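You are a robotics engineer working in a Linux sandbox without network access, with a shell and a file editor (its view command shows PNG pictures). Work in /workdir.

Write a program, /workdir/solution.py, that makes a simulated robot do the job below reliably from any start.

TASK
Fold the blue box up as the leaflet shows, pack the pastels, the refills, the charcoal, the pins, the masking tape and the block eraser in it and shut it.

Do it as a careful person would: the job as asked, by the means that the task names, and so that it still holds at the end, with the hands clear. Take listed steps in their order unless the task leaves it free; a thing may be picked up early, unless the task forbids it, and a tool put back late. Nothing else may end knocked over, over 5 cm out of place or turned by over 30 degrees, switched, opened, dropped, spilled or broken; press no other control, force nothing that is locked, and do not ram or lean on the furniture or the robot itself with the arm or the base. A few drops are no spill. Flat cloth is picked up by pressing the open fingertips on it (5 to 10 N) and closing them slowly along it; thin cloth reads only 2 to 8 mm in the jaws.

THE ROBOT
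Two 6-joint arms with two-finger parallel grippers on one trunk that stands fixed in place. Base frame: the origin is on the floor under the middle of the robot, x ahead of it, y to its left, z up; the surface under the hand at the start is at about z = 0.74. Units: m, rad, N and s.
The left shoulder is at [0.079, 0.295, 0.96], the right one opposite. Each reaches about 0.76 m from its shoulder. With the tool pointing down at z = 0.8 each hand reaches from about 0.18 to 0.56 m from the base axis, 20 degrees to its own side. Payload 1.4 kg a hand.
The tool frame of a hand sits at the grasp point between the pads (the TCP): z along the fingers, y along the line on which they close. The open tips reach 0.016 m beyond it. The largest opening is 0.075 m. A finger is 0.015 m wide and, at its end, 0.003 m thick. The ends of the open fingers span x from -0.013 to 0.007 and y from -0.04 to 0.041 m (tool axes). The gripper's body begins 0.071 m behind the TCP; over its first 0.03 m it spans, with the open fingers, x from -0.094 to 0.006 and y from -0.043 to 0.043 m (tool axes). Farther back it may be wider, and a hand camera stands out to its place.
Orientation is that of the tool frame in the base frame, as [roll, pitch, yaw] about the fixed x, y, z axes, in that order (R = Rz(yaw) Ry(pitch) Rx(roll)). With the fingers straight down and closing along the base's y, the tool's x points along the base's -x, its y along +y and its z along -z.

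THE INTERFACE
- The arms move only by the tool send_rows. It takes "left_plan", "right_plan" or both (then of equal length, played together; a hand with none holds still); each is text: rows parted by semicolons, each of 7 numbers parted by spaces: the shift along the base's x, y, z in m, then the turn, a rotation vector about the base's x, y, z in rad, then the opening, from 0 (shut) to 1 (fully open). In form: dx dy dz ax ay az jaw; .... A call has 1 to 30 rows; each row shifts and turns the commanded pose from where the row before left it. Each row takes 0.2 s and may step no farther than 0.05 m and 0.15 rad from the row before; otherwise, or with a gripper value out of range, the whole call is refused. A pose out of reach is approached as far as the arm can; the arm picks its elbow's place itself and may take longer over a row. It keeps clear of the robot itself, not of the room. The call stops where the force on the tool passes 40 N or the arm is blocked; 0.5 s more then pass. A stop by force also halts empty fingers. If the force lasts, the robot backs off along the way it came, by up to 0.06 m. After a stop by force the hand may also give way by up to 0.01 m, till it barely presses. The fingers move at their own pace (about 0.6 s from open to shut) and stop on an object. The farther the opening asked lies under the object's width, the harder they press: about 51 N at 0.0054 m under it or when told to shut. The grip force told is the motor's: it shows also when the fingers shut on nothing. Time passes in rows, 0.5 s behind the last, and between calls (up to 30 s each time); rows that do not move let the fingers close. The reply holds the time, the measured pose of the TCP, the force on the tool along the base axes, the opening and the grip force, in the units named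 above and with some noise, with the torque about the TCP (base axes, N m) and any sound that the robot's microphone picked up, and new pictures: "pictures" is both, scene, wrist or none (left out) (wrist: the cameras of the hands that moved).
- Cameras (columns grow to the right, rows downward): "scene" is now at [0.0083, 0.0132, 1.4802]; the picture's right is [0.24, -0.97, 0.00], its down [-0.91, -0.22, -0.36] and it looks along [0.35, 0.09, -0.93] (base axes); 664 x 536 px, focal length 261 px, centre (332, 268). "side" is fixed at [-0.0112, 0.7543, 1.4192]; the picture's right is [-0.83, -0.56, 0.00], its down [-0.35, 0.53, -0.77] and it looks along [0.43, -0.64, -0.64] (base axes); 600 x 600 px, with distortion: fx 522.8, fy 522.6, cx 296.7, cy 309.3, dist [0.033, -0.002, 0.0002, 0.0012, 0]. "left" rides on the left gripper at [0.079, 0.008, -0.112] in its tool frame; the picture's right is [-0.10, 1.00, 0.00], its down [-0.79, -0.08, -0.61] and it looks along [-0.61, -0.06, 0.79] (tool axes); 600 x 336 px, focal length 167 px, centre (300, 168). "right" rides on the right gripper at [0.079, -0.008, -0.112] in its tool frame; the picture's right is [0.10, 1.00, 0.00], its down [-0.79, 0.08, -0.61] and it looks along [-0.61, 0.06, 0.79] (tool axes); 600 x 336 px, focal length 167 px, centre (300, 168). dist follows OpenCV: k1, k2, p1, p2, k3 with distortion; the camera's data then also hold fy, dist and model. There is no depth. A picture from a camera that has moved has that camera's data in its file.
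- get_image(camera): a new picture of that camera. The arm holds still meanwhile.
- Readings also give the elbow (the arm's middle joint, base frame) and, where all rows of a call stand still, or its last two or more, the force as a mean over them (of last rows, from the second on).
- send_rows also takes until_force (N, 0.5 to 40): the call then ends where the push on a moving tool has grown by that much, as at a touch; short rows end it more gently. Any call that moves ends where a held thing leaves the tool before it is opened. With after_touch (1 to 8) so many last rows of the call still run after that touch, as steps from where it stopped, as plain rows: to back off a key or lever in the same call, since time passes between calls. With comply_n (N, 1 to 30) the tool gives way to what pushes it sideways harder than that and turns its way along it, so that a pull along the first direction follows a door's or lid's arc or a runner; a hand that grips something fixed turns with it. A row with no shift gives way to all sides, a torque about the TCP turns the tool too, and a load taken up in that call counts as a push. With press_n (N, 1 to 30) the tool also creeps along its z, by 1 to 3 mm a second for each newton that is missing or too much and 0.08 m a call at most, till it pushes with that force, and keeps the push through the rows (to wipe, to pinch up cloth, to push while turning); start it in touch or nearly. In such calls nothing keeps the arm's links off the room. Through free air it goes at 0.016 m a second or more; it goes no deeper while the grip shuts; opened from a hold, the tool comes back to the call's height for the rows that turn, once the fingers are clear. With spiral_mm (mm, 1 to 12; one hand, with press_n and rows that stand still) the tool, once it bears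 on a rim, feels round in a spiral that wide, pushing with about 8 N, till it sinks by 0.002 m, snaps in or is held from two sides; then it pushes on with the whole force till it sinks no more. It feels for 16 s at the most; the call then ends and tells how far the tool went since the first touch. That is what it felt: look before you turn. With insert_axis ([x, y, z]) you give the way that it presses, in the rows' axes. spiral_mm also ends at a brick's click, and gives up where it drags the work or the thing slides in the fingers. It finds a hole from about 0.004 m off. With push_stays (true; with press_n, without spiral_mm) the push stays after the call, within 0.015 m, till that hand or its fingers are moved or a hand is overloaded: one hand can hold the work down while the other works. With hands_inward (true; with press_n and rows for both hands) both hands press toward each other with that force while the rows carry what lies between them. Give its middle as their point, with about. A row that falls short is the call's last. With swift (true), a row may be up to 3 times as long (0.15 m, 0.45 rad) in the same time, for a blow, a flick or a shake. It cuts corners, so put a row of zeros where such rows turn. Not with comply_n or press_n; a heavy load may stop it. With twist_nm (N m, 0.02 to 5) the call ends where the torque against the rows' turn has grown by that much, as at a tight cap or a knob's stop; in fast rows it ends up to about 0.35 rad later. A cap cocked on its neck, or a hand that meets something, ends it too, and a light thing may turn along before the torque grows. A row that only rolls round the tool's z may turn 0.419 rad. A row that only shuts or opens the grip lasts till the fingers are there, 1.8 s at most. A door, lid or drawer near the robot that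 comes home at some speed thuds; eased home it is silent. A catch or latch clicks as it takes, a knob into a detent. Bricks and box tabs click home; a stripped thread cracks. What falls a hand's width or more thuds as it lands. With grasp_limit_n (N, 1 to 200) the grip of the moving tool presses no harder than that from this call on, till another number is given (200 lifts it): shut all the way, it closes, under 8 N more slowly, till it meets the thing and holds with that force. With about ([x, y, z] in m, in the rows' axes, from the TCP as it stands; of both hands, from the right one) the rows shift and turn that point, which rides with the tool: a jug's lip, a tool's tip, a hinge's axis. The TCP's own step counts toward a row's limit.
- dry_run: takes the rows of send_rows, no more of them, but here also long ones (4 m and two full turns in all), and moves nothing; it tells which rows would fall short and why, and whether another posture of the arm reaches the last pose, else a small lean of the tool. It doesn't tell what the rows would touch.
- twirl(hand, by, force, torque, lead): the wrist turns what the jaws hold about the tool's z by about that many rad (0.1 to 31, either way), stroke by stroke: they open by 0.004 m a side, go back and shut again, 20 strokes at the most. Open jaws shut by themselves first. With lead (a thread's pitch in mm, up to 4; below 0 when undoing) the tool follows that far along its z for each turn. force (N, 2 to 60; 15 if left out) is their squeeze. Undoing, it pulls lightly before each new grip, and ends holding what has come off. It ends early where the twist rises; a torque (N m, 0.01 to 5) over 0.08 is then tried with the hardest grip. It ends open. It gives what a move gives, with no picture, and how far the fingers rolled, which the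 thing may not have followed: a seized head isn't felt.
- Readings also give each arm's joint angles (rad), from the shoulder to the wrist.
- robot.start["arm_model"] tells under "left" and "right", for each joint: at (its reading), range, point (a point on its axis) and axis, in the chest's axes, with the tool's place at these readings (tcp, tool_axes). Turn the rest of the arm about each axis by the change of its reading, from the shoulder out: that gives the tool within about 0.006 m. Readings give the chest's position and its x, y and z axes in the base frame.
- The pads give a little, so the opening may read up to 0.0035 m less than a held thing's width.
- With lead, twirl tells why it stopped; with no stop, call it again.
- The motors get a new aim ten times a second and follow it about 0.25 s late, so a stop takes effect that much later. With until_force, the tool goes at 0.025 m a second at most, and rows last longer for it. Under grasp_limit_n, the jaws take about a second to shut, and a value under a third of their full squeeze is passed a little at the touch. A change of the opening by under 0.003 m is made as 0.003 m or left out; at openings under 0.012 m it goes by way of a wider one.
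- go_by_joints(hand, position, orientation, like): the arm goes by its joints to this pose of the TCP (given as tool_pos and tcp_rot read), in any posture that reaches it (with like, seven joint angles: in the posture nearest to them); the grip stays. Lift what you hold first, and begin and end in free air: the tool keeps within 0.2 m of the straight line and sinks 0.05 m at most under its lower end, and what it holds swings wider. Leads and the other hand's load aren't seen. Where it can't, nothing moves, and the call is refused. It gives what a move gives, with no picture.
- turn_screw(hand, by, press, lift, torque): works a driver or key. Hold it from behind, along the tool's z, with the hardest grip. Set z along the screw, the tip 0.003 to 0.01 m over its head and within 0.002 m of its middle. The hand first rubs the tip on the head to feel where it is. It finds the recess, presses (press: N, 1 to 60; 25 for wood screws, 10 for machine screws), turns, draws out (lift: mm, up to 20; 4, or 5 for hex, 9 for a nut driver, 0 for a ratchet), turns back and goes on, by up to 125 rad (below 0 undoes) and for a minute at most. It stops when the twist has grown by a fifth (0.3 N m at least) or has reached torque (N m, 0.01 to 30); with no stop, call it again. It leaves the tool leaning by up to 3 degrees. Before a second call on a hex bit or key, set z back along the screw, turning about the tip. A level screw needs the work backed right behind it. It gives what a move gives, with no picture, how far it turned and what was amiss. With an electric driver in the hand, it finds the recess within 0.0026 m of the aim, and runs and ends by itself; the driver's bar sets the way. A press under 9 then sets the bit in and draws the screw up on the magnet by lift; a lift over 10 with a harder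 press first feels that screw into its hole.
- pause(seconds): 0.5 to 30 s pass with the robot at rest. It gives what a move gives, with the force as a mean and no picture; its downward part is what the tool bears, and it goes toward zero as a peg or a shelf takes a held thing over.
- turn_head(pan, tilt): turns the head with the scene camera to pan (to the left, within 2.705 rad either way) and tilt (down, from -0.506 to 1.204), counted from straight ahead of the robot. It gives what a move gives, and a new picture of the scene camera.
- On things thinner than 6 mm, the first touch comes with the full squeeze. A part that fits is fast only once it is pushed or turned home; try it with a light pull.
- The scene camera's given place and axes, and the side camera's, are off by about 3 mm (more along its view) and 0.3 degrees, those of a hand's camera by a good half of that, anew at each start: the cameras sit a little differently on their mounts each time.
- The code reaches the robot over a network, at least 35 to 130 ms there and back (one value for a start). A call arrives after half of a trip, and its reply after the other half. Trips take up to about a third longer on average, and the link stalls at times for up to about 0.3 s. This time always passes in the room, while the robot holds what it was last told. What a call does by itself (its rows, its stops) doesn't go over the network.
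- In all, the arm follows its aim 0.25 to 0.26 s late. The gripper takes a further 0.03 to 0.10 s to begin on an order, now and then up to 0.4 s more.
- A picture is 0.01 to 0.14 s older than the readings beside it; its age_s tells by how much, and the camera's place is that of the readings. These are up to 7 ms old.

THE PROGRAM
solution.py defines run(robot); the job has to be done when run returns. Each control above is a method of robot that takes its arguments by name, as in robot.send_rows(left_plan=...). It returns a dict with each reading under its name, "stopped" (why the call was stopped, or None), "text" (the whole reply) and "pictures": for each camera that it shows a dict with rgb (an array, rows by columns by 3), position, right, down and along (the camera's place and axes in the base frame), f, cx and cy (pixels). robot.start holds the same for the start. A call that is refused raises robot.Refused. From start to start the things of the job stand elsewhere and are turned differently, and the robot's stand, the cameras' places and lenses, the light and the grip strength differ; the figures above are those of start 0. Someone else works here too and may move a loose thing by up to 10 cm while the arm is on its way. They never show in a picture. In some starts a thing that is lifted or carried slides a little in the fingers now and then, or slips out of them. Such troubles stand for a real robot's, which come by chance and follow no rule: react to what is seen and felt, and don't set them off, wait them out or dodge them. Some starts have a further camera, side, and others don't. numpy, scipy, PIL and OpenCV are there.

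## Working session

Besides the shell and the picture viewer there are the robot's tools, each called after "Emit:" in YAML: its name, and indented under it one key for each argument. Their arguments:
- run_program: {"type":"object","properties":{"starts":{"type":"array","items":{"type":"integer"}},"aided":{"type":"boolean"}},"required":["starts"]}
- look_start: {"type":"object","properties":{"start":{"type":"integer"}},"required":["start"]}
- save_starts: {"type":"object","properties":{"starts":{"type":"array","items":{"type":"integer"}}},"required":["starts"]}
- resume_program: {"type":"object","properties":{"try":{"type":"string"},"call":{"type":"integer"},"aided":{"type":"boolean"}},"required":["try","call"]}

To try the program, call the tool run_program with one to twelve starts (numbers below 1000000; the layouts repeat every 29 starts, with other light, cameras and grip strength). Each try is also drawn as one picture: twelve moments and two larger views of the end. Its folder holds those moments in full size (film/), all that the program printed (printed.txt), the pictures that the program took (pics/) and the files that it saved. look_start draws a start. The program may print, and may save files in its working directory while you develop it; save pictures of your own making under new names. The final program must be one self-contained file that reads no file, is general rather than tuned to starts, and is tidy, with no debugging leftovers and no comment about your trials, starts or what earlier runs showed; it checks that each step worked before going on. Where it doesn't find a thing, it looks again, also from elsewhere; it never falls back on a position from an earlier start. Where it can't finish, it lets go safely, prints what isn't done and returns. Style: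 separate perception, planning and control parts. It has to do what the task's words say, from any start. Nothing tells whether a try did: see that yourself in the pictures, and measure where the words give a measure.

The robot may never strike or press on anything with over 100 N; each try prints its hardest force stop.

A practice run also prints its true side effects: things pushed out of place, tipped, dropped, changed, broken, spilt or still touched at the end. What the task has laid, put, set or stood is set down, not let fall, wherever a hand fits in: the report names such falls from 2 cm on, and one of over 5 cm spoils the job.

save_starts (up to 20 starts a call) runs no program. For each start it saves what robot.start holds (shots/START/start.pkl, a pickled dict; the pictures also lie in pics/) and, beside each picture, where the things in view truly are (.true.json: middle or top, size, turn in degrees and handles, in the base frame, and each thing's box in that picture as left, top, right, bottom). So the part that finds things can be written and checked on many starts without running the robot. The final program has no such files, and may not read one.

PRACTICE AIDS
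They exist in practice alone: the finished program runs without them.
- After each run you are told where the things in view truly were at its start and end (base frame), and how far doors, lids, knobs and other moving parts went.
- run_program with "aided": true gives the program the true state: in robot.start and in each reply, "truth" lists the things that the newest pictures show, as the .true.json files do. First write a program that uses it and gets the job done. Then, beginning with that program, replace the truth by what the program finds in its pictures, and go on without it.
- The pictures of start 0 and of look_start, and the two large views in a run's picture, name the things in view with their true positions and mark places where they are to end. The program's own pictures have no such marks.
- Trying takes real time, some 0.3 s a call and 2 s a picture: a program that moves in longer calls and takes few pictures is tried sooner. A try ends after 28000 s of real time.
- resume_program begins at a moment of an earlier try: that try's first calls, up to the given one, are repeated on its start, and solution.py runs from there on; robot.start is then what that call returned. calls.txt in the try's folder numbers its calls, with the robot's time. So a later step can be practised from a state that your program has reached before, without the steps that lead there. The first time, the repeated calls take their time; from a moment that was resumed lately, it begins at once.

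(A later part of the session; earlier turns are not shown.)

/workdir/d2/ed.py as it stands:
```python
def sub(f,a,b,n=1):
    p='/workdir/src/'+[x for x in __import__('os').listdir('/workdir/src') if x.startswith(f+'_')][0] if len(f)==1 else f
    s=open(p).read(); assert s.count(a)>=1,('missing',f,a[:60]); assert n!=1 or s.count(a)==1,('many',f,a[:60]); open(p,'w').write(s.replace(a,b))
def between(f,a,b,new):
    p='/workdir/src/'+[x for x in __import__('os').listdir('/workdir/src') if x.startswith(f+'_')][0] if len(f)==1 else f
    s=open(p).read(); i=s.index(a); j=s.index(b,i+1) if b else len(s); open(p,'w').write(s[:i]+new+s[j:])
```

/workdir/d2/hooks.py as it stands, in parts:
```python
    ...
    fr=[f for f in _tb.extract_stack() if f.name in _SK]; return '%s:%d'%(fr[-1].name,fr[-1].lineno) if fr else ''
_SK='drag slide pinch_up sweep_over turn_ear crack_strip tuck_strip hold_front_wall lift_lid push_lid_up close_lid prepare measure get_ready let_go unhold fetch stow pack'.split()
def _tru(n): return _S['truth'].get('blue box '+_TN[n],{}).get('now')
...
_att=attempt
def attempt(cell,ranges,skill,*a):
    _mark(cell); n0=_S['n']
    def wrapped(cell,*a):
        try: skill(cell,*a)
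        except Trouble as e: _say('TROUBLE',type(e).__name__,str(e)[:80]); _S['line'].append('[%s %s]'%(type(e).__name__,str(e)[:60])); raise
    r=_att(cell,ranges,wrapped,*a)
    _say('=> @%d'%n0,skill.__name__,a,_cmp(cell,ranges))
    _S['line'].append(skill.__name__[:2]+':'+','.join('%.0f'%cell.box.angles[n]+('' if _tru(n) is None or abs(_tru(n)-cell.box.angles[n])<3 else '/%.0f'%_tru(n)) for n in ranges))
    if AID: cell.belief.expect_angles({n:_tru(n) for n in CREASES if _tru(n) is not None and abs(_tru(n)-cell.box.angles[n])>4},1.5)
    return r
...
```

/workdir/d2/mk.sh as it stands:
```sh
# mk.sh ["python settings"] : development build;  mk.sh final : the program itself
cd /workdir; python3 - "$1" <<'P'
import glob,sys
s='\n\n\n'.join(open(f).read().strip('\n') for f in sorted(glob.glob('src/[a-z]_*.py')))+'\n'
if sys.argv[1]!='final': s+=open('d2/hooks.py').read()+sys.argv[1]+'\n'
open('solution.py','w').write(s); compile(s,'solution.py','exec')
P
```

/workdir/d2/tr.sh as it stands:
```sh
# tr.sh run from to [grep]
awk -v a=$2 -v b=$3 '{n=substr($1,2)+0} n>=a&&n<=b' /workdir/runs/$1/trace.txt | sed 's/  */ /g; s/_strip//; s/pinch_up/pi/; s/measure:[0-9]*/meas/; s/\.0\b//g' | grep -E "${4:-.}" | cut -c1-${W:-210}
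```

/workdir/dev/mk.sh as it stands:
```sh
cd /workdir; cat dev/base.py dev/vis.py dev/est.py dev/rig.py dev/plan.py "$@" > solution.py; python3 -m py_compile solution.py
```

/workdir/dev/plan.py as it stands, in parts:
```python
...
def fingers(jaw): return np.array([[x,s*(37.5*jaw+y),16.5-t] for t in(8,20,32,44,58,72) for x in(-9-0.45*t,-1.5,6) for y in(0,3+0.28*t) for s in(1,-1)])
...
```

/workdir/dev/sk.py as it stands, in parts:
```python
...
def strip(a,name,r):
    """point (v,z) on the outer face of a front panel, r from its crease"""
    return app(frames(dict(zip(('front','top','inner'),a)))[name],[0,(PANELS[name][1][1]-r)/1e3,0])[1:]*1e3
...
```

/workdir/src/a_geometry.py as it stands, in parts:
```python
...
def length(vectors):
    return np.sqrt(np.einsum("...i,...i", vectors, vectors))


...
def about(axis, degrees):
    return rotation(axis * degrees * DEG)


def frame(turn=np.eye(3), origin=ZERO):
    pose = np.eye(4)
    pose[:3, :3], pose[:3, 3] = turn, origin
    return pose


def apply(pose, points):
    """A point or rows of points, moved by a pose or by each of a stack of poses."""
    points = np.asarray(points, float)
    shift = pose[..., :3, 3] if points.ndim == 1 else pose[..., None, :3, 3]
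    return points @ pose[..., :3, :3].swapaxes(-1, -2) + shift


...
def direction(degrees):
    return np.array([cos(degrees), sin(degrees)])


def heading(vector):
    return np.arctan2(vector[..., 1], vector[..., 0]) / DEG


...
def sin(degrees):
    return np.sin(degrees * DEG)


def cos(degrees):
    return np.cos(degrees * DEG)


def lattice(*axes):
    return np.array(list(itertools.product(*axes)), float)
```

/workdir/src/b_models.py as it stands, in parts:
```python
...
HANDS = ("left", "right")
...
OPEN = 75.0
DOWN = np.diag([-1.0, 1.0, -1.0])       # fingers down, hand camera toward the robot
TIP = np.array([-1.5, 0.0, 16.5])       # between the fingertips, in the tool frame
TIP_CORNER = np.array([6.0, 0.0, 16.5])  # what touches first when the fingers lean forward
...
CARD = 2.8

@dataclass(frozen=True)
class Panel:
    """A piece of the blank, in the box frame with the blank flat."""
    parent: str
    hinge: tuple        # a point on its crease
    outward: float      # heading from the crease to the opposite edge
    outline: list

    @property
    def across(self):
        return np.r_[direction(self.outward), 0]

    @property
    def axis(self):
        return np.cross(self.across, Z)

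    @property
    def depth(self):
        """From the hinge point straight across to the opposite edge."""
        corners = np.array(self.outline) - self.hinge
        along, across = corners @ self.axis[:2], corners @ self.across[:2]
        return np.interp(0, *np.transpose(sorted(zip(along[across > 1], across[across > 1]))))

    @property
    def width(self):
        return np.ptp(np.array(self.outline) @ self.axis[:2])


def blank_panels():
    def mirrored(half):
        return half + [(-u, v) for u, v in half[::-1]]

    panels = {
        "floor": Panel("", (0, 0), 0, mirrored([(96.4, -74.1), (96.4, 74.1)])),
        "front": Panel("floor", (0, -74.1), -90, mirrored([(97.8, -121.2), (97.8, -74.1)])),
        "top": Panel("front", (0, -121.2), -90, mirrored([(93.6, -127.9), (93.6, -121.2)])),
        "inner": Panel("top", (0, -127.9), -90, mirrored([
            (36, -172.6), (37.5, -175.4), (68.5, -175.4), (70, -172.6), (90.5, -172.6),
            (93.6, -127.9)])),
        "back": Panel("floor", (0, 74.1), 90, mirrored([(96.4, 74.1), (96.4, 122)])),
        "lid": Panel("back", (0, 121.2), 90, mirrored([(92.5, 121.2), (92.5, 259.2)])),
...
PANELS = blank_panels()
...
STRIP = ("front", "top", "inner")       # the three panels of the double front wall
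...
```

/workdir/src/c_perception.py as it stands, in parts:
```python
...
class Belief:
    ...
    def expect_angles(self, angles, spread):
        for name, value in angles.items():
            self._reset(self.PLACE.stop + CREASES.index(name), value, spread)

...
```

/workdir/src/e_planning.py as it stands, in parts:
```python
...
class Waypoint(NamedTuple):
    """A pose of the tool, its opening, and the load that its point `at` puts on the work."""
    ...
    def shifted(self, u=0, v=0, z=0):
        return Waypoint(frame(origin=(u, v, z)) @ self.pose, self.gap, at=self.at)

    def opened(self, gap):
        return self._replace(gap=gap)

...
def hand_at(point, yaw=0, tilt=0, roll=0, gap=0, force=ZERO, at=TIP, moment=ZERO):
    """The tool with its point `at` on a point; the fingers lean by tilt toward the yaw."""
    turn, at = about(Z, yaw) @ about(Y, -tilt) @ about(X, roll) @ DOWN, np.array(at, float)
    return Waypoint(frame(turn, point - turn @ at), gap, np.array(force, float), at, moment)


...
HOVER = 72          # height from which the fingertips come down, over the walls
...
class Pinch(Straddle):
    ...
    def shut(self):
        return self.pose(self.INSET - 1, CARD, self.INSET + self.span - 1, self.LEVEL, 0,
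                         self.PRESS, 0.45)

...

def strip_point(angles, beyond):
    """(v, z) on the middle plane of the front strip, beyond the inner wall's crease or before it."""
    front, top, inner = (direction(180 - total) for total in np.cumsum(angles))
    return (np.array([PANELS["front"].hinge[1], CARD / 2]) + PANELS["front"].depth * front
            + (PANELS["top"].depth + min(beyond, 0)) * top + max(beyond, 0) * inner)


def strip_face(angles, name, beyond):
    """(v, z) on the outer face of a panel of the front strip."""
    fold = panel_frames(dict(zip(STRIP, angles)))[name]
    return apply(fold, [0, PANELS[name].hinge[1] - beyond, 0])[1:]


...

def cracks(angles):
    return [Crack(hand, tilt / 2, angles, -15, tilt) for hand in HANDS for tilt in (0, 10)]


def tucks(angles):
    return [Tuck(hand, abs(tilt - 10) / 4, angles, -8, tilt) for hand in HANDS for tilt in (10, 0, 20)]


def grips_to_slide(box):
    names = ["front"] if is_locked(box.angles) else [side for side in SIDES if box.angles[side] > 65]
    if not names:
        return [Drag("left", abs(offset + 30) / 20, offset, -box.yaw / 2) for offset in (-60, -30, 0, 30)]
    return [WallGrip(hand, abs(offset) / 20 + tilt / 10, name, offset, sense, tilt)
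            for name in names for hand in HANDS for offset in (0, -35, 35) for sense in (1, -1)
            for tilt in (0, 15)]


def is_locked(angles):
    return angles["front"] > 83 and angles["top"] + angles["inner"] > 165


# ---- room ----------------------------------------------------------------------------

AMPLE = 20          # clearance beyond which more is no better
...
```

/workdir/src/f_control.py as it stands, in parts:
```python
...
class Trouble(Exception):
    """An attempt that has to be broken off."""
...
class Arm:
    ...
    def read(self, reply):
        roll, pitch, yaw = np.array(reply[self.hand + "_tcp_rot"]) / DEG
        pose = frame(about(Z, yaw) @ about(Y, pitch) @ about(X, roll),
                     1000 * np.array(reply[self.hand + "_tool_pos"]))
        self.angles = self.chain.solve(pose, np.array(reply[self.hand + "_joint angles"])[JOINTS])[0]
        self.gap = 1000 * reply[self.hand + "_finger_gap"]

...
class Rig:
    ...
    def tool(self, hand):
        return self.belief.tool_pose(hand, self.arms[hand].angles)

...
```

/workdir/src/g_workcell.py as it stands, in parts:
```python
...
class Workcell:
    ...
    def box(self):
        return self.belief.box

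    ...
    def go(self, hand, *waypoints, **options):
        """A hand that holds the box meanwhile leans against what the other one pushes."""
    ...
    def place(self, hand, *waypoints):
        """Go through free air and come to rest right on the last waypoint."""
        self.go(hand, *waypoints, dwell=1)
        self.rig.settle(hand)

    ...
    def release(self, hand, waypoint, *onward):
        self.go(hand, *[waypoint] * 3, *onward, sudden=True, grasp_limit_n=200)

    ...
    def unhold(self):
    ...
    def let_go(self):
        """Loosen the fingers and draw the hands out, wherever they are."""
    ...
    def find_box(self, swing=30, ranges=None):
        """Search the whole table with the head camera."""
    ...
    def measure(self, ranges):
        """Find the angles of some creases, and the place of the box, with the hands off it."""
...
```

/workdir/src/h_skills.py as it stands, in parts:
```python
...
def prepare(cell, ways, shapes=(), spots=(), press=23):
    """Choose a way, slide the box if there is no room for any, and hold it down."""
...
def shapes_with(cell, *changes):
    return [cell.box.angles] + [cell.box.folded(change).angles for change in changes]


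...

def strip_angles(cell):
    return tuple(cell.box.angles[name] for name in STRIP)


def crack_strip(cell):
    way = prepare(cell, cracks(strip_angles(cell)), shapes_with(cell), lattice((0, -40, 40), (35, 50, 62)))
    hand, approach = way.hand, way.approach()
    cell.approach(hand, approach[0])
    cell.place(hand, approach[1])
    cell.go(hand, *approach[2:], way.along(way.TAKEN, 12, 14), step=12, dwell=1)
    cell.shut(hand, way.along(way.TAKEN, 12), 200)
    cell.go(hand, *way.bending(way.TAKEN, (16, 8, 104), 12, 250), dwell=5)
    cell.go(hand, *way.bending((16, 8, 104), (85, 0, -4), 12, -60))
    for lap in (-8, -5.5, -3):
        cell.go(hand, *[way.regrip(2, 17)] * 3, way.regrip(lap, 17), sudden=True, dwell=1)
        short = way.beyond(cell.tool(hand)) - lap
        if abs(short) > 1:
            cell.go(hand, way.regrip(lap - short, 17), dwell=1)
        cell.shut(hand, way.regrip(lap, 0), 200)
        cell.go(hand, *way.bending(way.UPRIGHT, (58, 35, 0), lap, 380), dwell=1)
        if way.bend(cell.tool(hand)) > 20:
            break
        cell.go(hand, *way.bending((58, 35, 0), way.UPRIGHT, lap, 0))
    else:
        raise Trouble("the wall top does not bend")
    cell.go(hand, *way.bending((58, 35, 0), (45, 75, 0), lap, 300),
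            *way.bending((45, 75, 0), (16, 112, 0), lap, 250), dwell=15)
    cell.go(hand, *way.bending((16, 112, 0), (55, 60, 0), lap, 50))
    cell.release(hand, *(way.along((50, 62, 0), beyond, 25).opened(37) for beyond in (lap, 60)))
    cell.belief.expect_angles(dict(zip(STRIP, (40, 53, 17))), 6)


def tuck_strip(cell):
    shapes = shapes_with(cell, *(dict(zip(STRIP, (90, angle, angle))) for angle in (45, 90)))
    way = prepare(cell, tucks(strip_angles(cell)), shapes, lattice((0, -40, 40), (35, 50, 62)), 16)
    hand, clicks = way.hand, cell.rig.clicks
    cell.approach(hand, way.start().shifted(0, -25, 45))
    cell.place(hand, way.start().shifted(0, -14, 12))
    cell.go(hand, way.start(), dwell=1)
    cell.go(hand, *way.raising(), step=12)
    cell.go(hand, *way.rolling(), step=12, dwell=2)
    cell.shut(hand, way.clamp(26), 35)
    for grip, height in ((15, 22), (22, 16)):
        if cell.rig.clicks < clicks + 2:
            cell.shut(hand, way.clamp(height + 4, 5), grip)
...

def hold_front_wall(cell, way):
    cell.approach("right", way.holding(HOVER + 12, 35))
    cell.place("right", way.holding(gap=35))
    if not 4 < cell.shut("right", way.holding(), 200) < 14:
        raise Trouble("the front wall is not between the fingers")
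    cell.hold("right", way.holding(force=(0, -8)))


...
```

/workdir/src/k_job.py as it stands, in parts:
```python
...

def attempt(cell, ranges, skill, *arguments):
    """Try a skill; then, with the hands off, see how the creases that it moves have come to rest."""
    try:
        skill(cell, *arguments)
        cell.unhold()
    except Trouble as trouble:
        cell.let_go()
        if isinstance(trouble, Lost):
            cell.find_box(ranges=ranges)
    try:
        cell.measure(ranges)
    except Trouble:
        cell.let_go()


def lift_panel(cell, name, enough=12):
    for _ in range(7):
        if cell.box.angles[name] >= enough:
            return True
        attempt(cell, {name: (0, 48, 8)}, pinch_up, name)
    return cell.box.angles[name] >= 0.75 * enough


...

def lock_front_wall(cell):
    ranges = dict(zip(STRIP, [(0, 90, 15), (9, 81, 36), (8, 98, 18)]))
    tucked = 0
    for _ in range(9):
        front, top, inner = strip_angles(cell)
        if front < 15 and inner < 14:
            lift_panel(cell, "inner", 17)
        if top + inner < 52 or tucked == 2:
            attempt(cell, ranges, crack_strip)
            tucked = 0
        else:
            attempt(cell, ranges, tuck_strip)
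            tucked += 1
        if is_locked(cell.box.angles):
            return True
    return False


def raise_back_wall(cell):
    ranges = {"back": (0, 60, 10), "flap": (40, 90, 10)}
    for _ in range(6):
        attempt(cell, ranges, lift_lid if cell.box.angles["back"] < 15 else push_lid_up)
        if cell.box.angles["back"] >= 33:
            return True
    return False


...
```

```bash
cd /workdir; bash d2/tr.sh 071_start2 239 300 | sed 's/|box[^|]*y[-0-9]* t/|t/' | cut -c1-170; echo;  bash d2/tr.sh 071_start0 293 345 | sed 's/|box[^|]*y[-0-9]* t/|t/; s/|l [^|]*//' | cut -c1-170
```

```text
#239 see meas l 156/162 box 353,-169,-30 (err 0.8,3.2,-0.4) fbe=80/80 s0.85
#239 => @221 turn_ear ('far back ear', 146) box 353,-169,-30 (err 0.8,3.2,-0.4) fbe=80/80
#239 STEP 7 lock the front wall
#239 Crack room 17 hand=right offset=-15 tilt=0 hold 0,62 -> 375,-180,8 by WallGrip
#242 see slide:2032 r 173/196 box 353,-167,-30 (err 1.3,4.9,-0.2) 
#247 see slide:2040 r 170/191 box 370,-186,8 (err -2.3,2.3,0.6) 
#247 Crack room 18 hand=right offset=-15 tilt=0 hold 0,62 
#250 see prepare:2052 l 152/165 box 376,-186,7 (err 3.9,2.2,0.2) 
#255 see crack:2113 r 185/189 box 375,-183,7 (err 2.6,5.3,0.5) 
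#258 crack:2114 |r -15,-153,28.2 -15,-170,9.9 g25 F-2,0,2 |l 9,60,1.5 -6,57,1.5 g15.4 F-2,1,18 |t0 inn=24 nea=88 nfe=84 nbe=84 fbe=80
#261 crack:2115 |r -17,-95,62.5 -17,-110,61.4 g14.7 F-5,-2,2 |l 7,61,-0.4 -8,59,-0.4 g15.4 F-1,0,19 |t0 fro=49 top=5 inn=35 ffe=80
#264 crack:2116 |r -17,-107,60.8 -17,-109,60.7 g2.2 F-6,-0,2 |l 8,61,-0.4 -8,59,-0.4 g15.4 F-0,-1,20 |t0 fro=51 top=3 inn=32
#267 crack:2117 |r -17,-116,22.8 -17,-118,24.1 g2.2 F-4,-1,5 |l 8,62,-0.9 -7,59,-0.9 g15.4 F-1,-2,22 |t0 fro=8 top=10 inn=110
#270 crack:2118 |r -17,-94,67.1 -17,-96,66.9 g2.2 F1,-8,11 |l 7,57,1.9 -8,55,1.9 g15.4 F-4,4,19 |t0 fro=65 top=-2 inn=24 nfe=86 ffe=83
#273 crack:2120 |r -16,-81,48.2 -16,-100,47.2 g19.2 F-3,-10,9 |l 9,59,1.5 -6,56,1.5 g15.4 F-3,2,19 |t0 fro=37 top=6 inn=89 nfe=84 ffe=80
#276 crack:2123 |r -16,-83,45.2 -16,-102,44.4 g19.2 F0,-10,10 |l 9,59,1.5 -6,56,1.5 g15.4 F-3,3,19 |t0 fro=34 inn=93
#279 crack:2124 |r -17,-104,47.5 -17,-111,47.5 g7 F-1,-10,5 |l 9,59,1.4 -6,56,1.4 g15.4 F-2,3,20 |t0 fro=23 inn=80
#282 crack:2125 |r -16,-120,40.7 -16,-123,41.2 g2.9 F1,0,4 |l 8,63,-1.5 -7,60,-1.5 g15.4 F-2,-0,22 |t0 fro=15 top=3
#285 crack:2131 |r -16,-118,10.7 -16,-121,12.4 g2.9 F-3,1,11 |l 8,62,-0.6 -7,59,-0.6 g15.4 F-2,2,20 |t0 fro=-0 inn=123
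#288 crack:2133 |r -17,-109,40.6 -17,-112,42 g2.9 F1,-2,-3 |l 8,61,-0.2 -7,58,-0.2 g15.4 F0,-1,18 |t0 fro=30 inn=84
#291 crack:2134 |r -11,-48,85 -11,-82,98.5 g36.8 F2,1,-2 |l 8,62,-0.3 -7,59,-0.4 g15.4 F-1,-1,18 |t0 fro=18 top=1 inn=69 nea=85
#296 see meas r 163/185 box 375,-182,8 (err 3.1,5.2,0.6) fro=11/18 top=39/1 inn=38/69 s0.84 s0.86 s0.86
#296 => @239 crack () box 375,-182,8 (err 3.1,5.2,0.6) fro=11/18 top=39/1 inn=38/69
#296 Tuck room 20 hand=right offset=-8 tilt=10 hold 0,50 
#299 see prepare:2052 l 164/169 box 376,-183,8 (err 4.2,4,0.6) 

#293 see meas l 152/161 box 370,-7,0 (err -9.4,1.2,0.1) fbe=80/80 s0.89
#293 => @272 turn_ear ('far back ear', 146) box 370,-7,0 (err -9.4,1.2,0.1) fbe=80/80
#293 STEP 7 lock the front wall
#293 Crack room 13 hand=right offset=-15 tilt=0 hold 0,62 
#295 see prepare:2052 l 149/165 box 371,-5,-0 (err -7.9,2.5,-0) 
#299 see crack:2113 r 159/163 box 372,-7,-0 (err -7.5,3.1,-0.2) 
#302 crack:2114 |r -16,-155,26.9 -16,-172,8.5 g25.3 F-0,-1,4 |t0 inn=23 nea=88 nfe=84 nbe=84 fbe=80
#305 crack:2115 |r -20,-97,61.4 -20,-111,60.5 g13.8 F5,2,-1 |t0 fro=48 top=5 inn=34 ffe=80
#308 crack:2116 |r -19,-107,60.6 g2 F4,1,-0 |t0 fro=52 top=3 inn=30
#311 crack:2117 |r -19,-118,23.9 g2 F-8,-4,4 |t0 fro=9 top=10 inn=108
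#314 crack:2118 |r -20,-86,69.7 g2 F6,-2,5 |t0 fro=80 top=-2 inn=5 nfe=88 ffe=87
#317 crack:2120 |r -21,-73,51.4 -21,-89,49.7 g15.8 F-4,-8,10 |t0 fro=72 top=1 inn=31 nfe=87 ffe=85
#320 crack:2123 |r -21,-73,50.6 -21,-89,48.9 g16 F-3,-8,16 |t0 
#323 crack:2124 |r -21,-81,50.8 -21,-83,50.5 g2.2 F6,-0,6 |t0 fro=79 top=-2 inn=6 nfe=88 ffe=87
#326 crack:2125 |r -21,-110,39 -21,-112,39.2 g2.9 F-8,-0,2 |t0 fro=47 top=14 inn=37 nfe=84 ffe=80
#329 crack:2131 |r -20,-121,10.4 -20,-123,12.3 g3.1 F-5,-4,5 |t0 fro=7 top=77 inn=48
#332 crack:2133 |r -19,-105,39.8 -19,-108,40.9 g2.4 F4,5,-0 |t0 fro=45 top=47 inn=26
#335 crack:2134 |r -12,-50,84.7 -12,-85,98.4 g37.4 F2,2,-2 |t0 fro=30 top=42 inn=33 nea=84
#340 see meas r 127/144 box 374,-6,0 (err -6.4,2.6,0.2) fro=24/30 top=77/42 inn=5/33 s0.98 s0.97 s0.97
#340 => @293 crack () box 374,-6,0 (err -6.4,2.6,0.2) fro=24/30 top=77/42 inn=5/33
#340 Tuck room 20 hand=right offset=-8 tilt=10 hold 0,50 
#343 see prepare:2052 l 157/168 box 373,-7,-0 (err -6.7,1.8,-0.3) 
```

```bash
cd /workdir; f(){ bash d2/tr.sh $1 $2 $3 | sed 's/|box[^|]*y[-0-9]* t/|t/; s/|l [^|]*//' | cut -c1-170; }; f 071_start0 344 390; echo; f 071_start2 300 400 | grep -v "see\|STEP"
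```

```text
#347 see tuck:2142 r 155/158 box 373,-6,-0 (err -7.2,3.1,-0.2) 
#350 tuck:2143 |r -8,-86,91.7 3,-127,29.6 g75 F1,-2,1 |t0 
#353 tuck:2144 |r -6,-72,79.9 5,-113,18 g75 F-1,0,4 |t0 
#356 tuck:2145 |r -7,-37,97.5 4,-78,35.6 g75 F5,-4,-3 |t0 fro=82 nfe=88 ffe=88
#359 tuck:2146 |r -3,-55,32.9 -3,-74,32.6 g18.9 F-1,-4,12 |t0 fro=90 inn=108 nfe=90 ffe=90
#362 tuck:2147 |r -3,-65,31.9 -3,-74,32 g8.5 F3,0,11 |t0 fro=91 top=59 inn=120
#365 tuck:2150 |r -3,-66,31 -3,-74,31.2 g8.7 F-4,-3,13 |t0 top=60 inn=119
#368 tuck:2151 |r -6,-68,14.9 -6,-78,15.2 g9.4 F1,1,22 |t0 top=74 inn=106
#371 tuck:2150 |r -3,-66,17.9 -2,-75,18 g9 F0,1,2 |t0 
#374 tuck:2151 |r -9,-70,7.7 -8,-80,7.9 g9.4 F2,1,26 |t0 
#377 tuck:2152 |r -2,-52,84.8 -2,-89,85.4 g37.2 F1,1,-3 |t0 inn=106
#382 see meas r 210/224 box 373,-6,0 (err -6.8,1.7,0.1) fro=90/90 top=80/73 inn=50/106 !ffe=83/90 s0.91 s0.84 s0.11
#385 see meas r+l 376/399 box 373,-6,0 (err -6.7,2.3,0.2) fro=90/90 top=58/73 inn=95/106 s0.94 s0.89 s0.15
#385 => @340 tuck () box 373,-6,0 (err -6.7,2.3,0.2) fro=90/90 top=58/73 inn=95/106

#307 tuck:2143 |r -8,-90,82 4,-131,20.2 g74.9 F-2,1,2 |t0 
#310 tuck:2144 |r -8,-81,65.2 3,-124,4.7 g74.9 F-1,-6,3 |t0 fro=6
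#313 tuck:2145 |r -6,-40,90.6 7,-83,30.3 g74.9 F5,-8,-3 |t0 fro=55 top=-0
#316 tuck:2146 |r -2,-37,33.6 0,-80,31.7 g43.8 F2,6,16 |t0 fro=74 top=3 inn=116 nfe=88 ffe=88
#319 tuck:2147 |r -2,-37,33.6 0,-81,31.7 g43.8 F-5,4,14 |t0 
#322 tuck:2150 |r -2,-37,33.2 0,-81,31.1 g44.2 F0,4,21 |t0 top=4
#325 tuck:2151 |r -4,-37,14.7 -3,-78,12.4 g41.9 F-1,4,11 |t0 top=6
#328 tuck:2150 |r -3,-37,17.4 -2,-78,15 g41.6 F0,4,-4 |t0 
#331 tuck:2151 |r -6,-37,8.4 -5,-77,6 g40.6 F-2,3,17 |t0 fro=76 inn=118
#334 tuck:2152 |r -3,-39,83.4 -3,-79,81.4 g40.3 F1,4,-11 |t29 fro=53 top=1 bac=29 nfe=86 ffe=86
#342 => @296 tuck () box 378,-189,5 (err 1.9,9.1,-1.9) fro=41/42 top=2/1 inn=64/70 !nfe=95/84
#342 Tuck room 20 hand=right offset=-8 tilt=10 hold 0,50 
#352 tuck:2143 |r -7,-84,97.6 4,-125,35.8 g74.9 F-0,-0,3 |t0 fro=42 inn=70 bac=7 nfe=84 ffe=81
#355 tuck:2144 |r -6,-67,86.1 5,-108,24.3 g74.9 F5,-5,-3 |t0 
#358 tuck:2145 |r -8,-35,96.6 4,-76,35.1 g74.9 F4,-7,-4 |t0 fro=86 nfe=89 ffe=89
#361 tuck:2146 |r -1,-54,34.8 -2,-76,34.3 g21.4 F2,-1,22 |t0 fro=90 top=20 inn=118
#364 tuck:2147 |r -1,-58,34.3 -1,-75,34.2 g17 F-3,-1,20 |t0 top=26 inn=122 ffe=90
#367 tuck:2150 |r -1,-60,32.3 -1,-75,32.3 g14.4 F-1,-0,17 |t0 top=32 inn=125 nfe=90
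#370 tuck:2151 |r -3,-65,14.7 -3,-75,14.8 g9.6 F-0,-1,12 |t0 top=56 inn=122
#373 tuck:2150 |r -2,-66,16 -2,-75,16.1 g8.6 F-1,-0,0 |t0 top=58 inn=121
#376 tuck:2151 |r -6,-66,9.1 -6,-75,9.2 g9 F-0,-0,24 |t0 top=60 inn=119
#379 tuck:2152 |r 1,-50,86.5 1,-87,86.3 g36.8 F0,1,-3 |t0 fro=52 top=31 inn=73 nfe=86 ffe=83
#384 => @342 tuck () box 389,-194,10 (err 10,7.3,0.5) fro=51/52 top=9/31 inn=97/73 !far=91/84
#384 Crack room -10 hand=right offset=-15 tilt=0 hold 0,62 
#384 TROUBLE Trouble the arms have no room for it
#388 => @384 crack () box 379,-198,10 (err 0.2,3.1,0.9) fro=36/52 top=77/31 inn=46/73
#388 Tuck room 20 hand=right offset=-8 tilt=20 hold 0,50 
#398 tuck:2143 |r -8,-77,103.2 13,-118,44.3 g74.6 F-1,0,1 |t0 
```

```bash
cd /workdir; python3 - <<'E'
exec(open('/workdir/d2/ed.py').read())
between('e',"def strip_face(","@dataclass\nclass WallGrip",'''@dataclass
class Crack(Way):
    """Takes up the front strip and bends its two close creases, one after the other.

    Card goes on bending where it has once given way.  So the jaws hold the inner crease
    straight, with their tips at the upper one, while that one is bent.
    """
    angles: tuple
    tilt: float
    OFFSET, WEDGE, LOOSE, HELD = -15, 43, 25, 16
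    UPRIGHT, LEANING, FLATTENED = (82, 0, 0), (58, 35, 0), (76, 0, 12)

    def pose(self, point, slope, gap=0, moment=0, force=(0, 0)):
        """The tip of the outer finger on a point."""
        at = [TIP_CORNER[0] if self.tilt else TIP[0], (CARD - max(gap, CARD)) / 2, TIP[2]]
        turn = about(X, 90 - slope) @ about(Y, -self.tilt) @ DOWN
        return Waypoint(frame(turn, np.r_[self.OFFSET, point] - turn @ at), gap, np.r_[0, force],
                        np.array(at), -moment * X)

    def along(self, angles, beyond, gap=0, moment=None):
        """With a moment in the crease that is bent, and that of the front wall's own crease."""
        spring = np.clip(6 * (angles[0] - 42), -150, 220)
        push = 0 if moment is None else (spring - moment) / (48 + max(beyond, 0))
        return self.pose(strip_point(angles, beyond), sum(angles), gap, moment or 0,
                         push * direction(90 - angles[0]))

    def bending(self, start, end, beyond, moment):
        count = int(abs(np.subtract(end, start)).max() / 10) + 2
        return [self.along(angles, beyond, 0, moment) for angles in np.linspace(start, end, count)[1:]]

    @property
    def taken(self):
        """The strip's angles when it is first gripped."""
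        return (20, 20, 50) if is_raised(self.angles) else (58, 3, 26)

    def approach(self):
        """Two waypoints in free air, then those that bring the inner wall between the fingers."""
        edge = strip_point(self.angles, PANELS["inner"].depth)
        if is_raised(self.angles):
            outside = min(edge[0], strip_point(self.angles, 0)[0]) - 15
            return [self.pose((outside, z), 90, OPEN) for z in (edge[1] + 30, edge[1] + 10, 42)] + [
                self.along(self.taken, self.HELD, 20, -100)]
        under = min(16, (edge[1] - 5.5) / sin(self.WEDGE))
        tip = edge + under * direction(-self.WEDGE)
        return [self.pose(tip + shift, self.WEDGE, self.LOOSE) for shift in ((-25, 50), (-14, 1), (-2, 0))] + [
            self.along(angles, beyond, self.LOOSE, -120) for angles, beyond in (
                ((8, 5, 32), 41 - under), ((30, 6, 28), 25), ((55, 5, 25), 20), ((66, 3, 24), 16))] + [
            self.along(self.taken, self.HELD, 14, -60)]

    def regripping(self):
        """The outer finger goes round the kink, and sets the front wall up from below."""
        return [self.pose(point, slope, gap) for point, slope, gap in (
            ((-125, 58), 75, 42), ((-141, 46), 65, 48), ((-138, 11), 52, 48), ((-115, 10), 50, 48))] + [
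            self.along((front, 0, 0), -12, gap, moment)
            for front, gap, moment in ((50, 40, -20), (65, 28, -80), (82, 17, -130))]

    @staticmethod
    def beyond(tool):
        """How far the fingertips are beyond the inner crease of the straight strip."""
        return length(apply(tool, TIP)[1:] - STRIP_FOOT) - PANELS["front"].depth - PANELS["top"].depth

    @staticmethod
    def bend(tool):
        """By how much the strip is bent between its foot and the fingers."""
        return heading(apply(tool, TIP)[1:] - STRIP_FOOT) - heading(-tool[1:3, 2])

    def keys(self):
        return self.approach() + self.regripping()[2::2] + [
            self.along((16, 8, 104), self.HELD), self.along((16, 112, 0), -6),
            self.along((76, 48, 0), -6), self.along((60, 55, 0), 55, 37)]


@dataclass
class Tuck(Way):
    """Rolls the front wall up and its inner wall over, and presses the tabs into the floor."""
    tilt: float
    OFFSET, ROLL = -8, 57

    def pose(self, point, gap, roll, force=(0, 0)):
        """The leading finger on a point."""
        return hand_at(np.r_[self.OFFSET, point], 0, self.tilt, roll, gap, np.r_[0, force], [0, gap / 2, TIP[2]])

    def behind(self, point, push=0):
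        """The trailing finger on a point."""
        return self.pose(point + OPEN * direction(self.ROLL), OPEN, self.ROLL, (push, 0))

    def over(self, total):
        """The leading finger on the inner wall, the three creases adding up to a total."""
        push, press = (np.interp(total, [158, 180, 205, 230], values) for values in ([5, 4, 3, 1], [0, -3, -4, -4]))
        point = (-69, 52) + 33 * direction(180 - total) + CARD / 2 * direction(270 - total)
        span = point - (-77, 32)
        roll = np.clip(heading(span), 0, self.ROLL)
        return self.pose(point, span[0] / cos(roll), roll, (push, press))

    def clamp(self, height, press=0):
        return self.pose((-66, height), 9.5, -1, (0, -press)).opened(0)

    def start(self):
        return self.behind((-140, 14))

    def raising(self):
        return [self.behind(point, push) for point, push in (
            ((-114, 13), 0), ((-99, 23), 2), ((-88, 31), 4), ((-77, 34), 5))]

    def rolling(self):
        return [self.over(total) for total in np.linspace(130, 230, 6)] + [
            self.pose((-56, 24), 19.5, -1), self.clamp(26)]

    def keys(self):
        return [self.start().shifted(0, -10, 50), self.start(), *self.raising(), *self.rolling()[::2],
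                self.clamp(86)]


@dataclass
class WallPress(Way):
    """Presses on the top of the front wall with the shut fingers."""
    offset: float
    tilt: float

    def pose(self, height=50, press=0):
        return hand_at([self.offset, -69.5, height], 0, self.tilt, 0, 0, -press * Z)

    def keys(self):
        return [self.pose(HOVER + 20), self.pose()]


''')
sub('e','''def strip_point(angles, beyond):''','''STRIP_FOOT = np.array([PANELS["front"].hinge[1], CARD / 2])


def is_raised(strip):
    return strip[0] > 12 or sum(strip) > 55


def strip_point(angles, beyond):''')
sub('e','''(np.array([PANELS["front"].hinge[1], CARD / 2]) + PANELS["front"].depth * front''','''(STRIP_FOOT + PANELS["front"].depth * front''')
between('e',"def cracks(","def grips_to_slide",'''def cracks(angles):
    return [Crack(hand, tilt / 2, angles, tilt) for hand in HANDS for tilt in (0, 10)]


def tucks():
    return [Tuck(hand, abs(tilt - 10) / 4, tilt) for hand in HANDS for tilt in (10, 0, 20)]


def wall_presses(offset):
    return [WallPress(hand, tilt / 2, offset, tilt) for hand in HANDS for tilt in (0, 10)]


''')
between('e',"def is_locked(","# ---- room",'''def is_locked(angles):
    """Only its tabs keep the front wall upright."""
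    return angles["front"] > 83


''')
between('h',"def crack_strip(","def hold_front_wall",'''def crack_strip(cell):
    way = prepare(cell, cracks(strip_angles(cell)), shapes_with(cell), FLOOR_SPOTS)
    hand, approach, over = way.hand, way.approach(), (16, 8, 104)
    cell.approach(hand, approach[0])
    cell.place(hand, approach[1])
    cell.go(hand, *approach[2:], step=12, dwell=1)
    if not 0.7 < cell.shut(hand, way.along(way.taken, way.HELD), 200) < 6:
        raise Trouble("the inner wall is not between the fingers")
    cell.go(hand, *way.bending(way.taken, over, way.HELD, 250), dwell=5)
    cell.go(hand, *way.bending(over, way.FLATTENED, way.HELD + 2, -100))
    cell.go(hand, *way.regripping(), step=14)
    for lap in (-9, -6.5, -4):
        cell.go(hand, way.along(way.UPRIGHT, lap, 12, -130), sudden=True, dwell=2)
        short = way.beyond(cell.tool(hand)) - lap
        if abs(short) > 1:
            cell.go(hand, way.along(way.UPRIGHT, lap - short, 12, -130), dwell=1)
        cell.shut(hand, way.along(way.UPRIGHT, lap, 0, 0), 200)
        cell.go(hand, *way.bending(way.UPRIGHT, way.LEANING, lap, 380), dwell=1)
        if way.bend(cell.tool(hand)) > 20:
            break
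        cell.go(hand, *way.bending(way.LEANING, way.UPRIGHT, lap, 0))
    else:
        raise Trouble("the wall top does not bend")
    cell.go(hand, *way.bending(way.LEANING, (45, 75, 0), lap, 300),
            *way.bending((45, 75, 0), (16, 112, 0), lap, 250), dwell=15)
    cell.go(hand, *way.bending((16, 112, 0), (76, 48, 0), lap, 30))
    cell.release(hand, *(way.along((60, 55, 0), beyond, 25).opened(37) for beyond in (lap, 55)))
    cell.belief.expect_angles(dict(zip(STRIP, (42, 50, 25))), 5)


def tuck_strip(cell):
    shapes = shapes_with(cell, *(dict(zip(STRIP, (90, angle, angle))) for angle in (45, 90)))
    way = prepare(cell, tucks(), shapes, FLOOR_SPOTS, 18)
    hand = way.hand
    cell.approach(hand, way.start().shifted(0, -10, 50))
    cell.place(hand, way.start())
    cell.go(hand, *way.raising(), step=12)
    cell.go(hand, *way.rolling(), step=12, dwell=2)
    if cell.shut(hand, way.clamp(26), 40) > 20:
        raise Trouble("the inner wall does not come down")
    for grip, height in ((15, 22), (22, 16)):
        if cell.rig.clicks < 2:
            cell.shut(hand, way.clamp(height + 4, 5), grip)
            cell.go(hand, way.clamp(height + 2, grip + 5), way.clamp(height - 2, grip + 8), step=2, dwell=2)
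    cell.release(hand, way.clamp(18).opened(37), way.clamp(86).opened(37))


def press_wall_top(cell, offset):
    way = prepare(cell, wall_presses(offset))
    cell.approach(way.hand, way.pose(HOVER + 20))
    cell.place(way.hand, way.pose(60))
    cell.press(way.hand, way.pose(press=28))
    cell.go(way.hand, way.pose(), way.pose(HOVER + 20))


''')
sub('h','def strip_angles(cell):','FLOOR_SPOTS = lattice((0, -40, 40), (35, 50, 62))\n\n\ndef strip_angles(cell):')
between('k',"def lock_front_wall(","def raise_back_wall",'''def lock_front_wall(cell):
    ranges = dict(zip(STRIP, [(0, 90, 15), (9, 81, 36), (8, 98, 18)]))
    for _ in range(5):
        if not is_raised(strip_angles(cell)):
            lift_panel(cell, "inner", 17)
        if attempt(cell, ranges, crack_strip):
            attempt(cell, ranges, tuck_strip)
        if is_locked(cell.box.angles):
            break
    else:
        return False
    cell.belief.expect_angles(dict(zip(STRIP, (89.5, 80, 99))), 1)
    for offset in (0, -45, 45):
        if cell.rig.clicks < 2:
            attempt(cell, {"front": (30, 90, 15)}, press_wall_top, offset)
    return is_locked(cell.box.angles)


''')
between('k',"def attempt(","def lift_panel",'''def attempt(cell, ranges, skill, *arguments):
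    """Try a skill; then, with the hands off, see how the creases that it moves have come to rest."""
    ran_through = True
    try:
        skill(cell, *arguments)
        cell.unhold()
    except Trouble as trouble:
        ran_through = False
        cell.let_go()
        if isinstance(trouble, Lost):
            cell.find_box(ranges=ranges)
    try:
        cell.measure(ranges)
    except Trouble:
        cell.let_go()
    return ran_through


''')
sub('d2/hooks.py',"tuck_strip hold_front","tuck_strip press_wall_top hold_front")
E
bash d2/mk.sh "AID=True; UNTIL=7; RESUME=('071_start2',239); WATCH=('crack_strip','tuck_strip','press_wall_top'); CAMS=('scene',)" && echo ok
cat > d2/f.sh <<'E'
bash /workdir/d2/tr.sh $1 $2 $3 "$4" | sed 's/|box[^|]*y[-0-9]* t/|t/; s/|t0 /|/' | sed "${5:-s/|l [^|]*//}" | cut -c1-170
E
```

```text
ok
```

Emit:
resume_program:
  try: "071_start2"
  call: 239
  aided: true

```text
start 2: the program ran to its end; ended at 867 s after 156 calls; force stops 1, the hardest at 41 N; side effects: none; picture: runs/072_start2/film.png
truly, at the start (base frame, m): blue box middle [0.443, -0.15, 0.741], turned 36.0 degrees; pastels middle [0.52, 0.209, 0.753], turned 96.0 degrees; blue box inside top [0.442, -0.148, 0.743], turned 36.0 degrees; refills middle [0.479, -0.407, 0.753], turned -174.0 degrees; charcoal middle [0.435, 0.207, 0.753], turned 86.0 degrees; pins middle [0.481, -0.492, 0.753], turned 176.0 degrees; masking tape middle [0.35, 0.204, 0.754], turned 95.0 degrees; block eraser middle [0.484, -0.577, 0.753], turned -175.0 degrees; blue box lid flap middle [0.278, 0.075, 0.741], turned to 0.0 degrees (shut 90.0, open 0.0); blue box lid middle [0.33, 0.004, 0.741], turned to -0.0 degrees (shut 90.0, open 0.0); blue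 box left lid wing middle [0.24, -0.058, 0.741], turned to 0.0 degrees (shut 90.0, open 0.0); blue box right lid wing middle [0.417, 0.071, 0.741], turned to 0.0 degrees (shut 90.0, open 0.0); blue box back wall middle [0.385, -0.071, 0.741], turned to -0.0 degrees (shut 90.0, open 0.0); blue box left side middle [0.346, -0.22, 0.741], turned to 0.0 degrees (shut 90.0, open 0.0); blue box left back ear middle [0.288, -0.142, 0.741], turned to 0.0 degrees (shut 90.0, open 0.0); blue box left front ear middle [0.405, -0.301, 0.741], turned to -0.0 degrees (shut 90.0, open 0.0)
truly, at the end (base frame, m): blue box middle [0.373, -0.172, 0.741], turned 7.0 degrees; pastels middle [0.52, 0.209, 0.753], turned 96.0 degrees; blue box inside top [0.372, -0.17, 0.743], turned 7.0 degrees; refills middle [0.479, -0.407, 0.753], turned -174.0 degrees; charcoal middle [0.435, 0.207, 0.753], turned 86.0 degrees; pins middle [0.481, -0.492, 0.753], turned 176.0 degrees; masking tape middle [0.35, 0.204, 0.754], turned 95.0 degrees; block eraser middle [0.484, -0.577, 0.753], turned -175.0 degrees; blue box left front ear middle [0.314, -0.25, 0.766], turned to 89.6 degrees (shut 90.0, open 0.0); blue box wall top middle [0.381, -0.242, 0.789], turned to 78.5 degrees (shut 90.0, open 0.0); blue box front wall middle [0.382, -0.245, 0.765], turned to 89.5 degrees (shut 90.0, open 0.0); blue box inner wall middle [0.381, -0.238, 0.767], turned to 100.4 degrees (shut 90.0, open 0.0); cork pad middle [0.481, -0.492, 0.742], turned -178.0 degrees; blue box left side middle [0.276, -0.184, 0.765], turned to 88.8 degrees (shut 90.0, open 0.0); blue box right front ear middle [0.449, -0.234, 0.766], turned to 89.6 degrees (shut 90.0, open 0.0); felt pad middle [0.435, 0.207, 0.742], turned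 92.0 degrees
truly, parts that move: blue box lid flap turns from 90 (shut) to 0 (open) degrees: 0 at the start, 0 to 0.1 on the way, 0.1 at the end; blue box lid turns from 90 (shut) to 0 (open) degrees: -0 at the start, -0.2 to 1.2 on the way, -0.2 at the end; blue box left lid wing turns from 90 (shut) to 0 (open) degrees: 0 at the start, 0 to 0.4 on the way, 0.4 at the end; blue box right lid wing turns from 90 (shut) to 0 (open) degrees: 0 at the start, 0 to 0.2 on the way, 0.2 at the end; blue box back wall turns from 90 (shut) to 0 (open) degrees: -0 at the start, -1.5 to 3.5 on the way, 0.2 at the end; blue box left side turns from 90 (shut) to 0 (open) degrees: 0 at the start, 0 to 148 on the way, 88.8 at the end; blue box left back ear turns from 90 (shut) to 0 (open) degrees: 0 at the start, -27.8 to 145.5 on the way, 83.6 at the end; blue box left front ear turns from 90 (shut) to 0 (open) degrees: -0 at the start, -27.5 to 145.3 on the way, 89.6 at the end
| 7@239 cr:43,12/58,76/27 [Trouble stopped in row 6 (right hand): the force on the tool passed ] tu:54/51,53/61,45/41 cr:45,41/34,6/12 tu:91,53/78,66/100 | END@394 t=867 cpu=16
```

```bash
cd /workdir; bash d2/f.sh 072_start2 239 350
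```

```text
#239 STEP 7 lock the front wall
#239 Crack room 16 hand=right tilt=0 hold 0,62 -> 375,-165,8 by WallGrip
#242 see slide:2051 r 173/179 box 353,-167,-30 (err 1.1,4.7,-0.2) 
#248 see slide:2059 r 170/194 box 370,-167,8 (err -1.8,2.7,0.6) 
#248 Crack room 16 hand=right tilt=0 hold 0,62 
#251 see prepare:2071 l 91/93 box 373,-166,7 (err 1,3.8,0.2) 
#255 see crack:2135 r 133/134 box 374,-164,7 (err 2.3,5.7,-0.2) 
#257 crack:2136 |r -15,-152,28.4 -15,-169,10.1 g25 F-0,-1,2 |inn=23 nea=88 nfe=84 nbe=84 fbe=80
#259 crack:2136 |r -16,-152,28.2 -17,-169,9.8 g25 F1,-0,-2 |
#261 crack:2136 |r -14,-155,29.9 -14,-172,11.6 g25 F-6,3,2 |
#263 crack:2137 |r -14,-92,64.8 -14,-106,64 g14.7 F-4,-3,4 |fro=43 top=10 inn=52 ffe=80
#265 crack:2138 |r -14,-111,64 -14,-114,63.9 g2.2 F-8,-3,3 |top=6 inn=41
#267 crack:2140 |r -15,-113,26.7 -15,-115,28 g2.2 F-5,-1,5 |fro=4 top=10 inn=112
#269 crack:2141 |r -15,-95,75.1 -15,-97,75.1 g2.2 F7,-5,2 |fro=62 top=-0 inn=30 nfe=86 ffe=83
#271 crack:2142 |r -14,-55,47.7 -13,-71,44.5 g16.6 F1,-8,-3 |fro=91 top=-4 inn=10 nfe=102 ffe=96
#272 STOP crack:2144 stopped in row 2 (right hand): the held thing left the tool; the commanded pose is now the measured 
#274 crack:2144 |r -14,-60,50.5 -14,-71,48.4 g11.5 F-3,-6,-2 |t2 fro=90 inn=4 bac=2 nfe=90 ffe=90
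#276 crack:2147 |r -13,-60,47 -13,-71,44.9 g11.5 F1,-7,2 |t1 fro=91 bac=1 nfe=101 ffe=96
#278 crack:2148 |r -14,-73,47 -14,-76,46.5 g2.9 F1,-2,-6 |t1 fro=86 top=-7 inn=2 nfe=89 ffe=89
#280 crack:2149 |r -13,-96,40.7 -13,-99,40.8 g2.9 F-4,4,2 |fro=65 top=25 inn=4 nfe=85 ffe=83
#282 crack:2155 |r -13,-117,13.3 -13,-119,14.9 g2.6 F1,-1,9 |fro=16 top=108 nfe=84 ffe=80
#284 crack:2157 |r -14,-82,47.5 -14,-84,48.7 g2.2 F3,-4,0 |fro=76 top=44 inn=4 nfe=87 ffe=86
#286 crack:2158 |r -10,-37,85.6 -11,-72,100.3 g37.4 F2,-0,-2 |fro=42 top=58 inn=27 nea=83 nfe=84
#291 see meas r 243/280 box 379,-160,8 (err 7.3,9.7,0.6) fro=43/42 top=12/58 inn=76/27 !nea=89/83 s0.89 s0.89 s0.84
#291 => @239 crack () box 379,-160,8 (err 7.3,9.7,0.6) fro=43/42 top=12/58 inn=76/27 !nea=89/83
#291 Tuck room 20 hand=right tilt=10 hold 0,50 
#294 see prepare:2071 l 171/178 box 377,-166,8 (err 4.6,4.2,0.6) 
#298 see tuck:2166 r 110/115 box 375,-165,7 (err 3.2,4.6,0.1) 
#300 tuck:2167 |r -8,-98,76.9 3,-139,14.8 g74.9 F-4,0,3 |ffe=80
#302 tuck:2168 |r -5,-35,95.8 6,-76,34.1 g74.9 F4,-7,-2 |fro=84 top=55 nfe=88 ffe=99
#304 tuck:2169 |r 1,-61,31.3 1,-74,31.2 g12.8 F-4,-2,3 |fro=90 top=79 inn=86 nfe=90 ffe=90
#306 tuck:2170 |r 1,-61,31.4 1,-74,31.3 g12.8 F-2,-2,2 |inn=87
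#308 tuck:2174 |r 0,-61,31.1 0,-75,31 g13.4 F-0,-1,7 |
#310 tuck:2175 |r -4,-61,21.9 -4,-75,21.8 g14.1 F-2,-1,28 |inn=86
#312 tuck:2174 |r -0,-61,26.3 -0,-75,26.2 g14.1 F-1,-2,23 |
#313 STOP tuck:2175 stopped in row 6 (right hand): the force on the tool passed its limit at 41 N (the readings are from
#314 tuck:2175 |r 0,-61,23.3 0,-75,23.2 g14.7 F-0,0,16 |
#314 TROUBLE Trouble stopped in row 6 (right hand): the force on the tool passed its limit at 41 N (t
#320 see meas r 180/185 box 374,-169,7 (err 1.1,2.5,0.1) fro=54/51 top=53/61 inn=45/41 s0.97 s0.97 s0.96
#320 => @291 tuck () box 374,-169,7 (err 1.1,2.5,0.1) fro=54/51 top=53/61 inn=45/41
#320 Crack room 16 hand=right tilt=0 hold 0,62 
#323 see prepare:2071 l 131/166 box 377,-169,7 (err 3.5,3,0.5) 
#329 see crack:2135 r 145/158 box 376,-168,7 (err 3,3.8,0.4) 
#331 crack:2136 |r -15,-42,73.6 -15,-117,73.6 g74.9 F-0,1,2 |fro=51 top=61 inn=41 nfe=85 ffe=83
#333 crack:2137 |r -14,-103,37.3 -14,-122,37.4 g19.5 F-5,2,1 |fro=29 top=49 inn=30 nfe=84 ffe=80
#335 crack:2138 |r -14,-118,37.4 -14,-120,37.4 g2.2 F-4,3,1 |fro=28 top=42 inn=20
#337 crack:2140 |r -14,-113,25.9 -14,-115,27.3 g2.2 F-4,-4,3 |fro=15 top=66 inn=46
#339 crack:2141 |r -14,-78,71.3 -14,-80,71.1 g2.2 F8,-0,-4 |t3 fro=76 top=28 inn=-20 bac=3 nfe=88 ffe=87
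#340 STOP crack:2142 stopped in row 18 (right hand): the held thing left the tool; the commanded pose is now the measured
#341 crack:2142 |r -13,-59,47 -13,-75,44.4 g16 F-0,-2,-1 |fro=87 top=22 inn=-14 bac=0 nfe=89 ffe=89
#343 crack:2144 |r -13,-57,54.9 -13,-69,52.8 g11.5 F-1,-5,-4 |t3 fro=91 top=13 inn=-19 bac=4 nfe=91 ffe=92
#345 crack:2147 |r -13,-57,46.5 -13,-69,44.3 g11.8 F2,-9,2 |fro=92 top=15 bac=0 nfe=107 ffe=98
#347 crack:2148 |r -13,-69,53.2 -13,-72,52.7 g3.2 F7,-2,-5 |t3 fro=86 top=-5 inn=-5 bac=3 nfe=89 ffe=89
#349 crack:2149 |r -12,-103,45 -12,-106,45.3 g2.9 F-4,2,-1 |t3 fro=48 top=39 inn=5 nfe=84 ffe=80
```

```bash
cd /workdir; bash d2/f.sh 072_start2 350 400
```

```text
#351 crack:2155 |r -12,-114,16.6 -12,-118,19.2 g4.2 F-2,-2,8 |fro=20 top=81 inn=29 bac=0
#353 crack:2157 |r -13,-72,49.8 -13,-75,51.3 g2.9 F2,-1,-3 |fro=86 top=33 inn=3 nfe=89 ffe=89
#355 crack:2158 |r -6,-34,92.4 -6,-68,106.8 g36.8 F1,1,-3 |fro=46 inn=12 nfe=84
#360 see meas r 125/176 box 375,-166,7 (err 1.7,6,0.5) fro=38/46 top=45/34 inn=8/12 s0.17 s0.00 s0.00
#363 see meas r+l 272/310 box 375,-167,7 (err 1.7,5.4,0.4) fro=45/46 top=41/34 inn=6/12 s0.89 s0.97 s0.97
#363 => @320 crack () box 375,-167,7 (err 1.7,5.4,0.4) fro=45/46 top=41/34 inn=6/12
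#363 Tuck room 20 hand=right tilt=10 hold 0,50 
#365 see prepare:2071 l 170/174 box 375,-169,7 (err 2.1,3.3,0) 
#370 see tuck:2166 r 119/124 box 375,-166,7 (err 1.5,6.2,-0) 
#372 tuck:2167 |r -9,-97,78.3 2,-137,16 g74.9 F-3,1,3 |fro=43 ffe=80
#374 tuck:2167 |r -7,-98,76.6 4,-139,14.6 g74.9 F5,-4,-3 |fro=42
#376 tuck:2168 |r -8,-35,93.7 3,-76,32.5 g74.9 F5,-8,-2 |fro=86 nfe=89 ffe=89
#378 tuck:2169 |r -2,-52,36.4 -3,-77,36 g24.6 F2,-2,19 |fro=89 top=23 inn=108
#380 tuck:2170 |r -2,-59,35.6 -3,-76,35.6 g16.6 F1,-3,19 |top=34 inn=113
#382 tuck:2174 |r -2,-66,30.7 -2,-75,30.8 g9.3 F-4,-1,8 |fro=90 top=68 inn=111 nfe=90 ffe=90
#383 HEARD click, click
#384 tuck:2175 |r -3,-66,17.8 -3,-75,18 g9.3 F-0,-2,17 |top=80 inn=101
#386 tuck:2176 |r 3,-51,89.3 2,-88,89.4 g37.4 F0,1,-2 |fro=90 top=78
#391 see meas r 86/94 box 369,-168,6 (err -3.8,3.8,-0.8) fro=95/90 top=9/78 inn=98/100 !nfe=82/90 !ffe=84/90 s0.00 s0.00 s0.00
#394 see meas r+l 228/254 box 374,-168,7 (err 0.8,3.8,0.3) fro=91/90 top=53/78 inn=66/100 !nfe=84/90 s0.90 s0.90 s0.74
#394 => @363 tuck () box 374,-168,7 (err 0.8,3.8,0.3) fro=91/90 top=53/78 inn=66/100 !nfe=84/90
```

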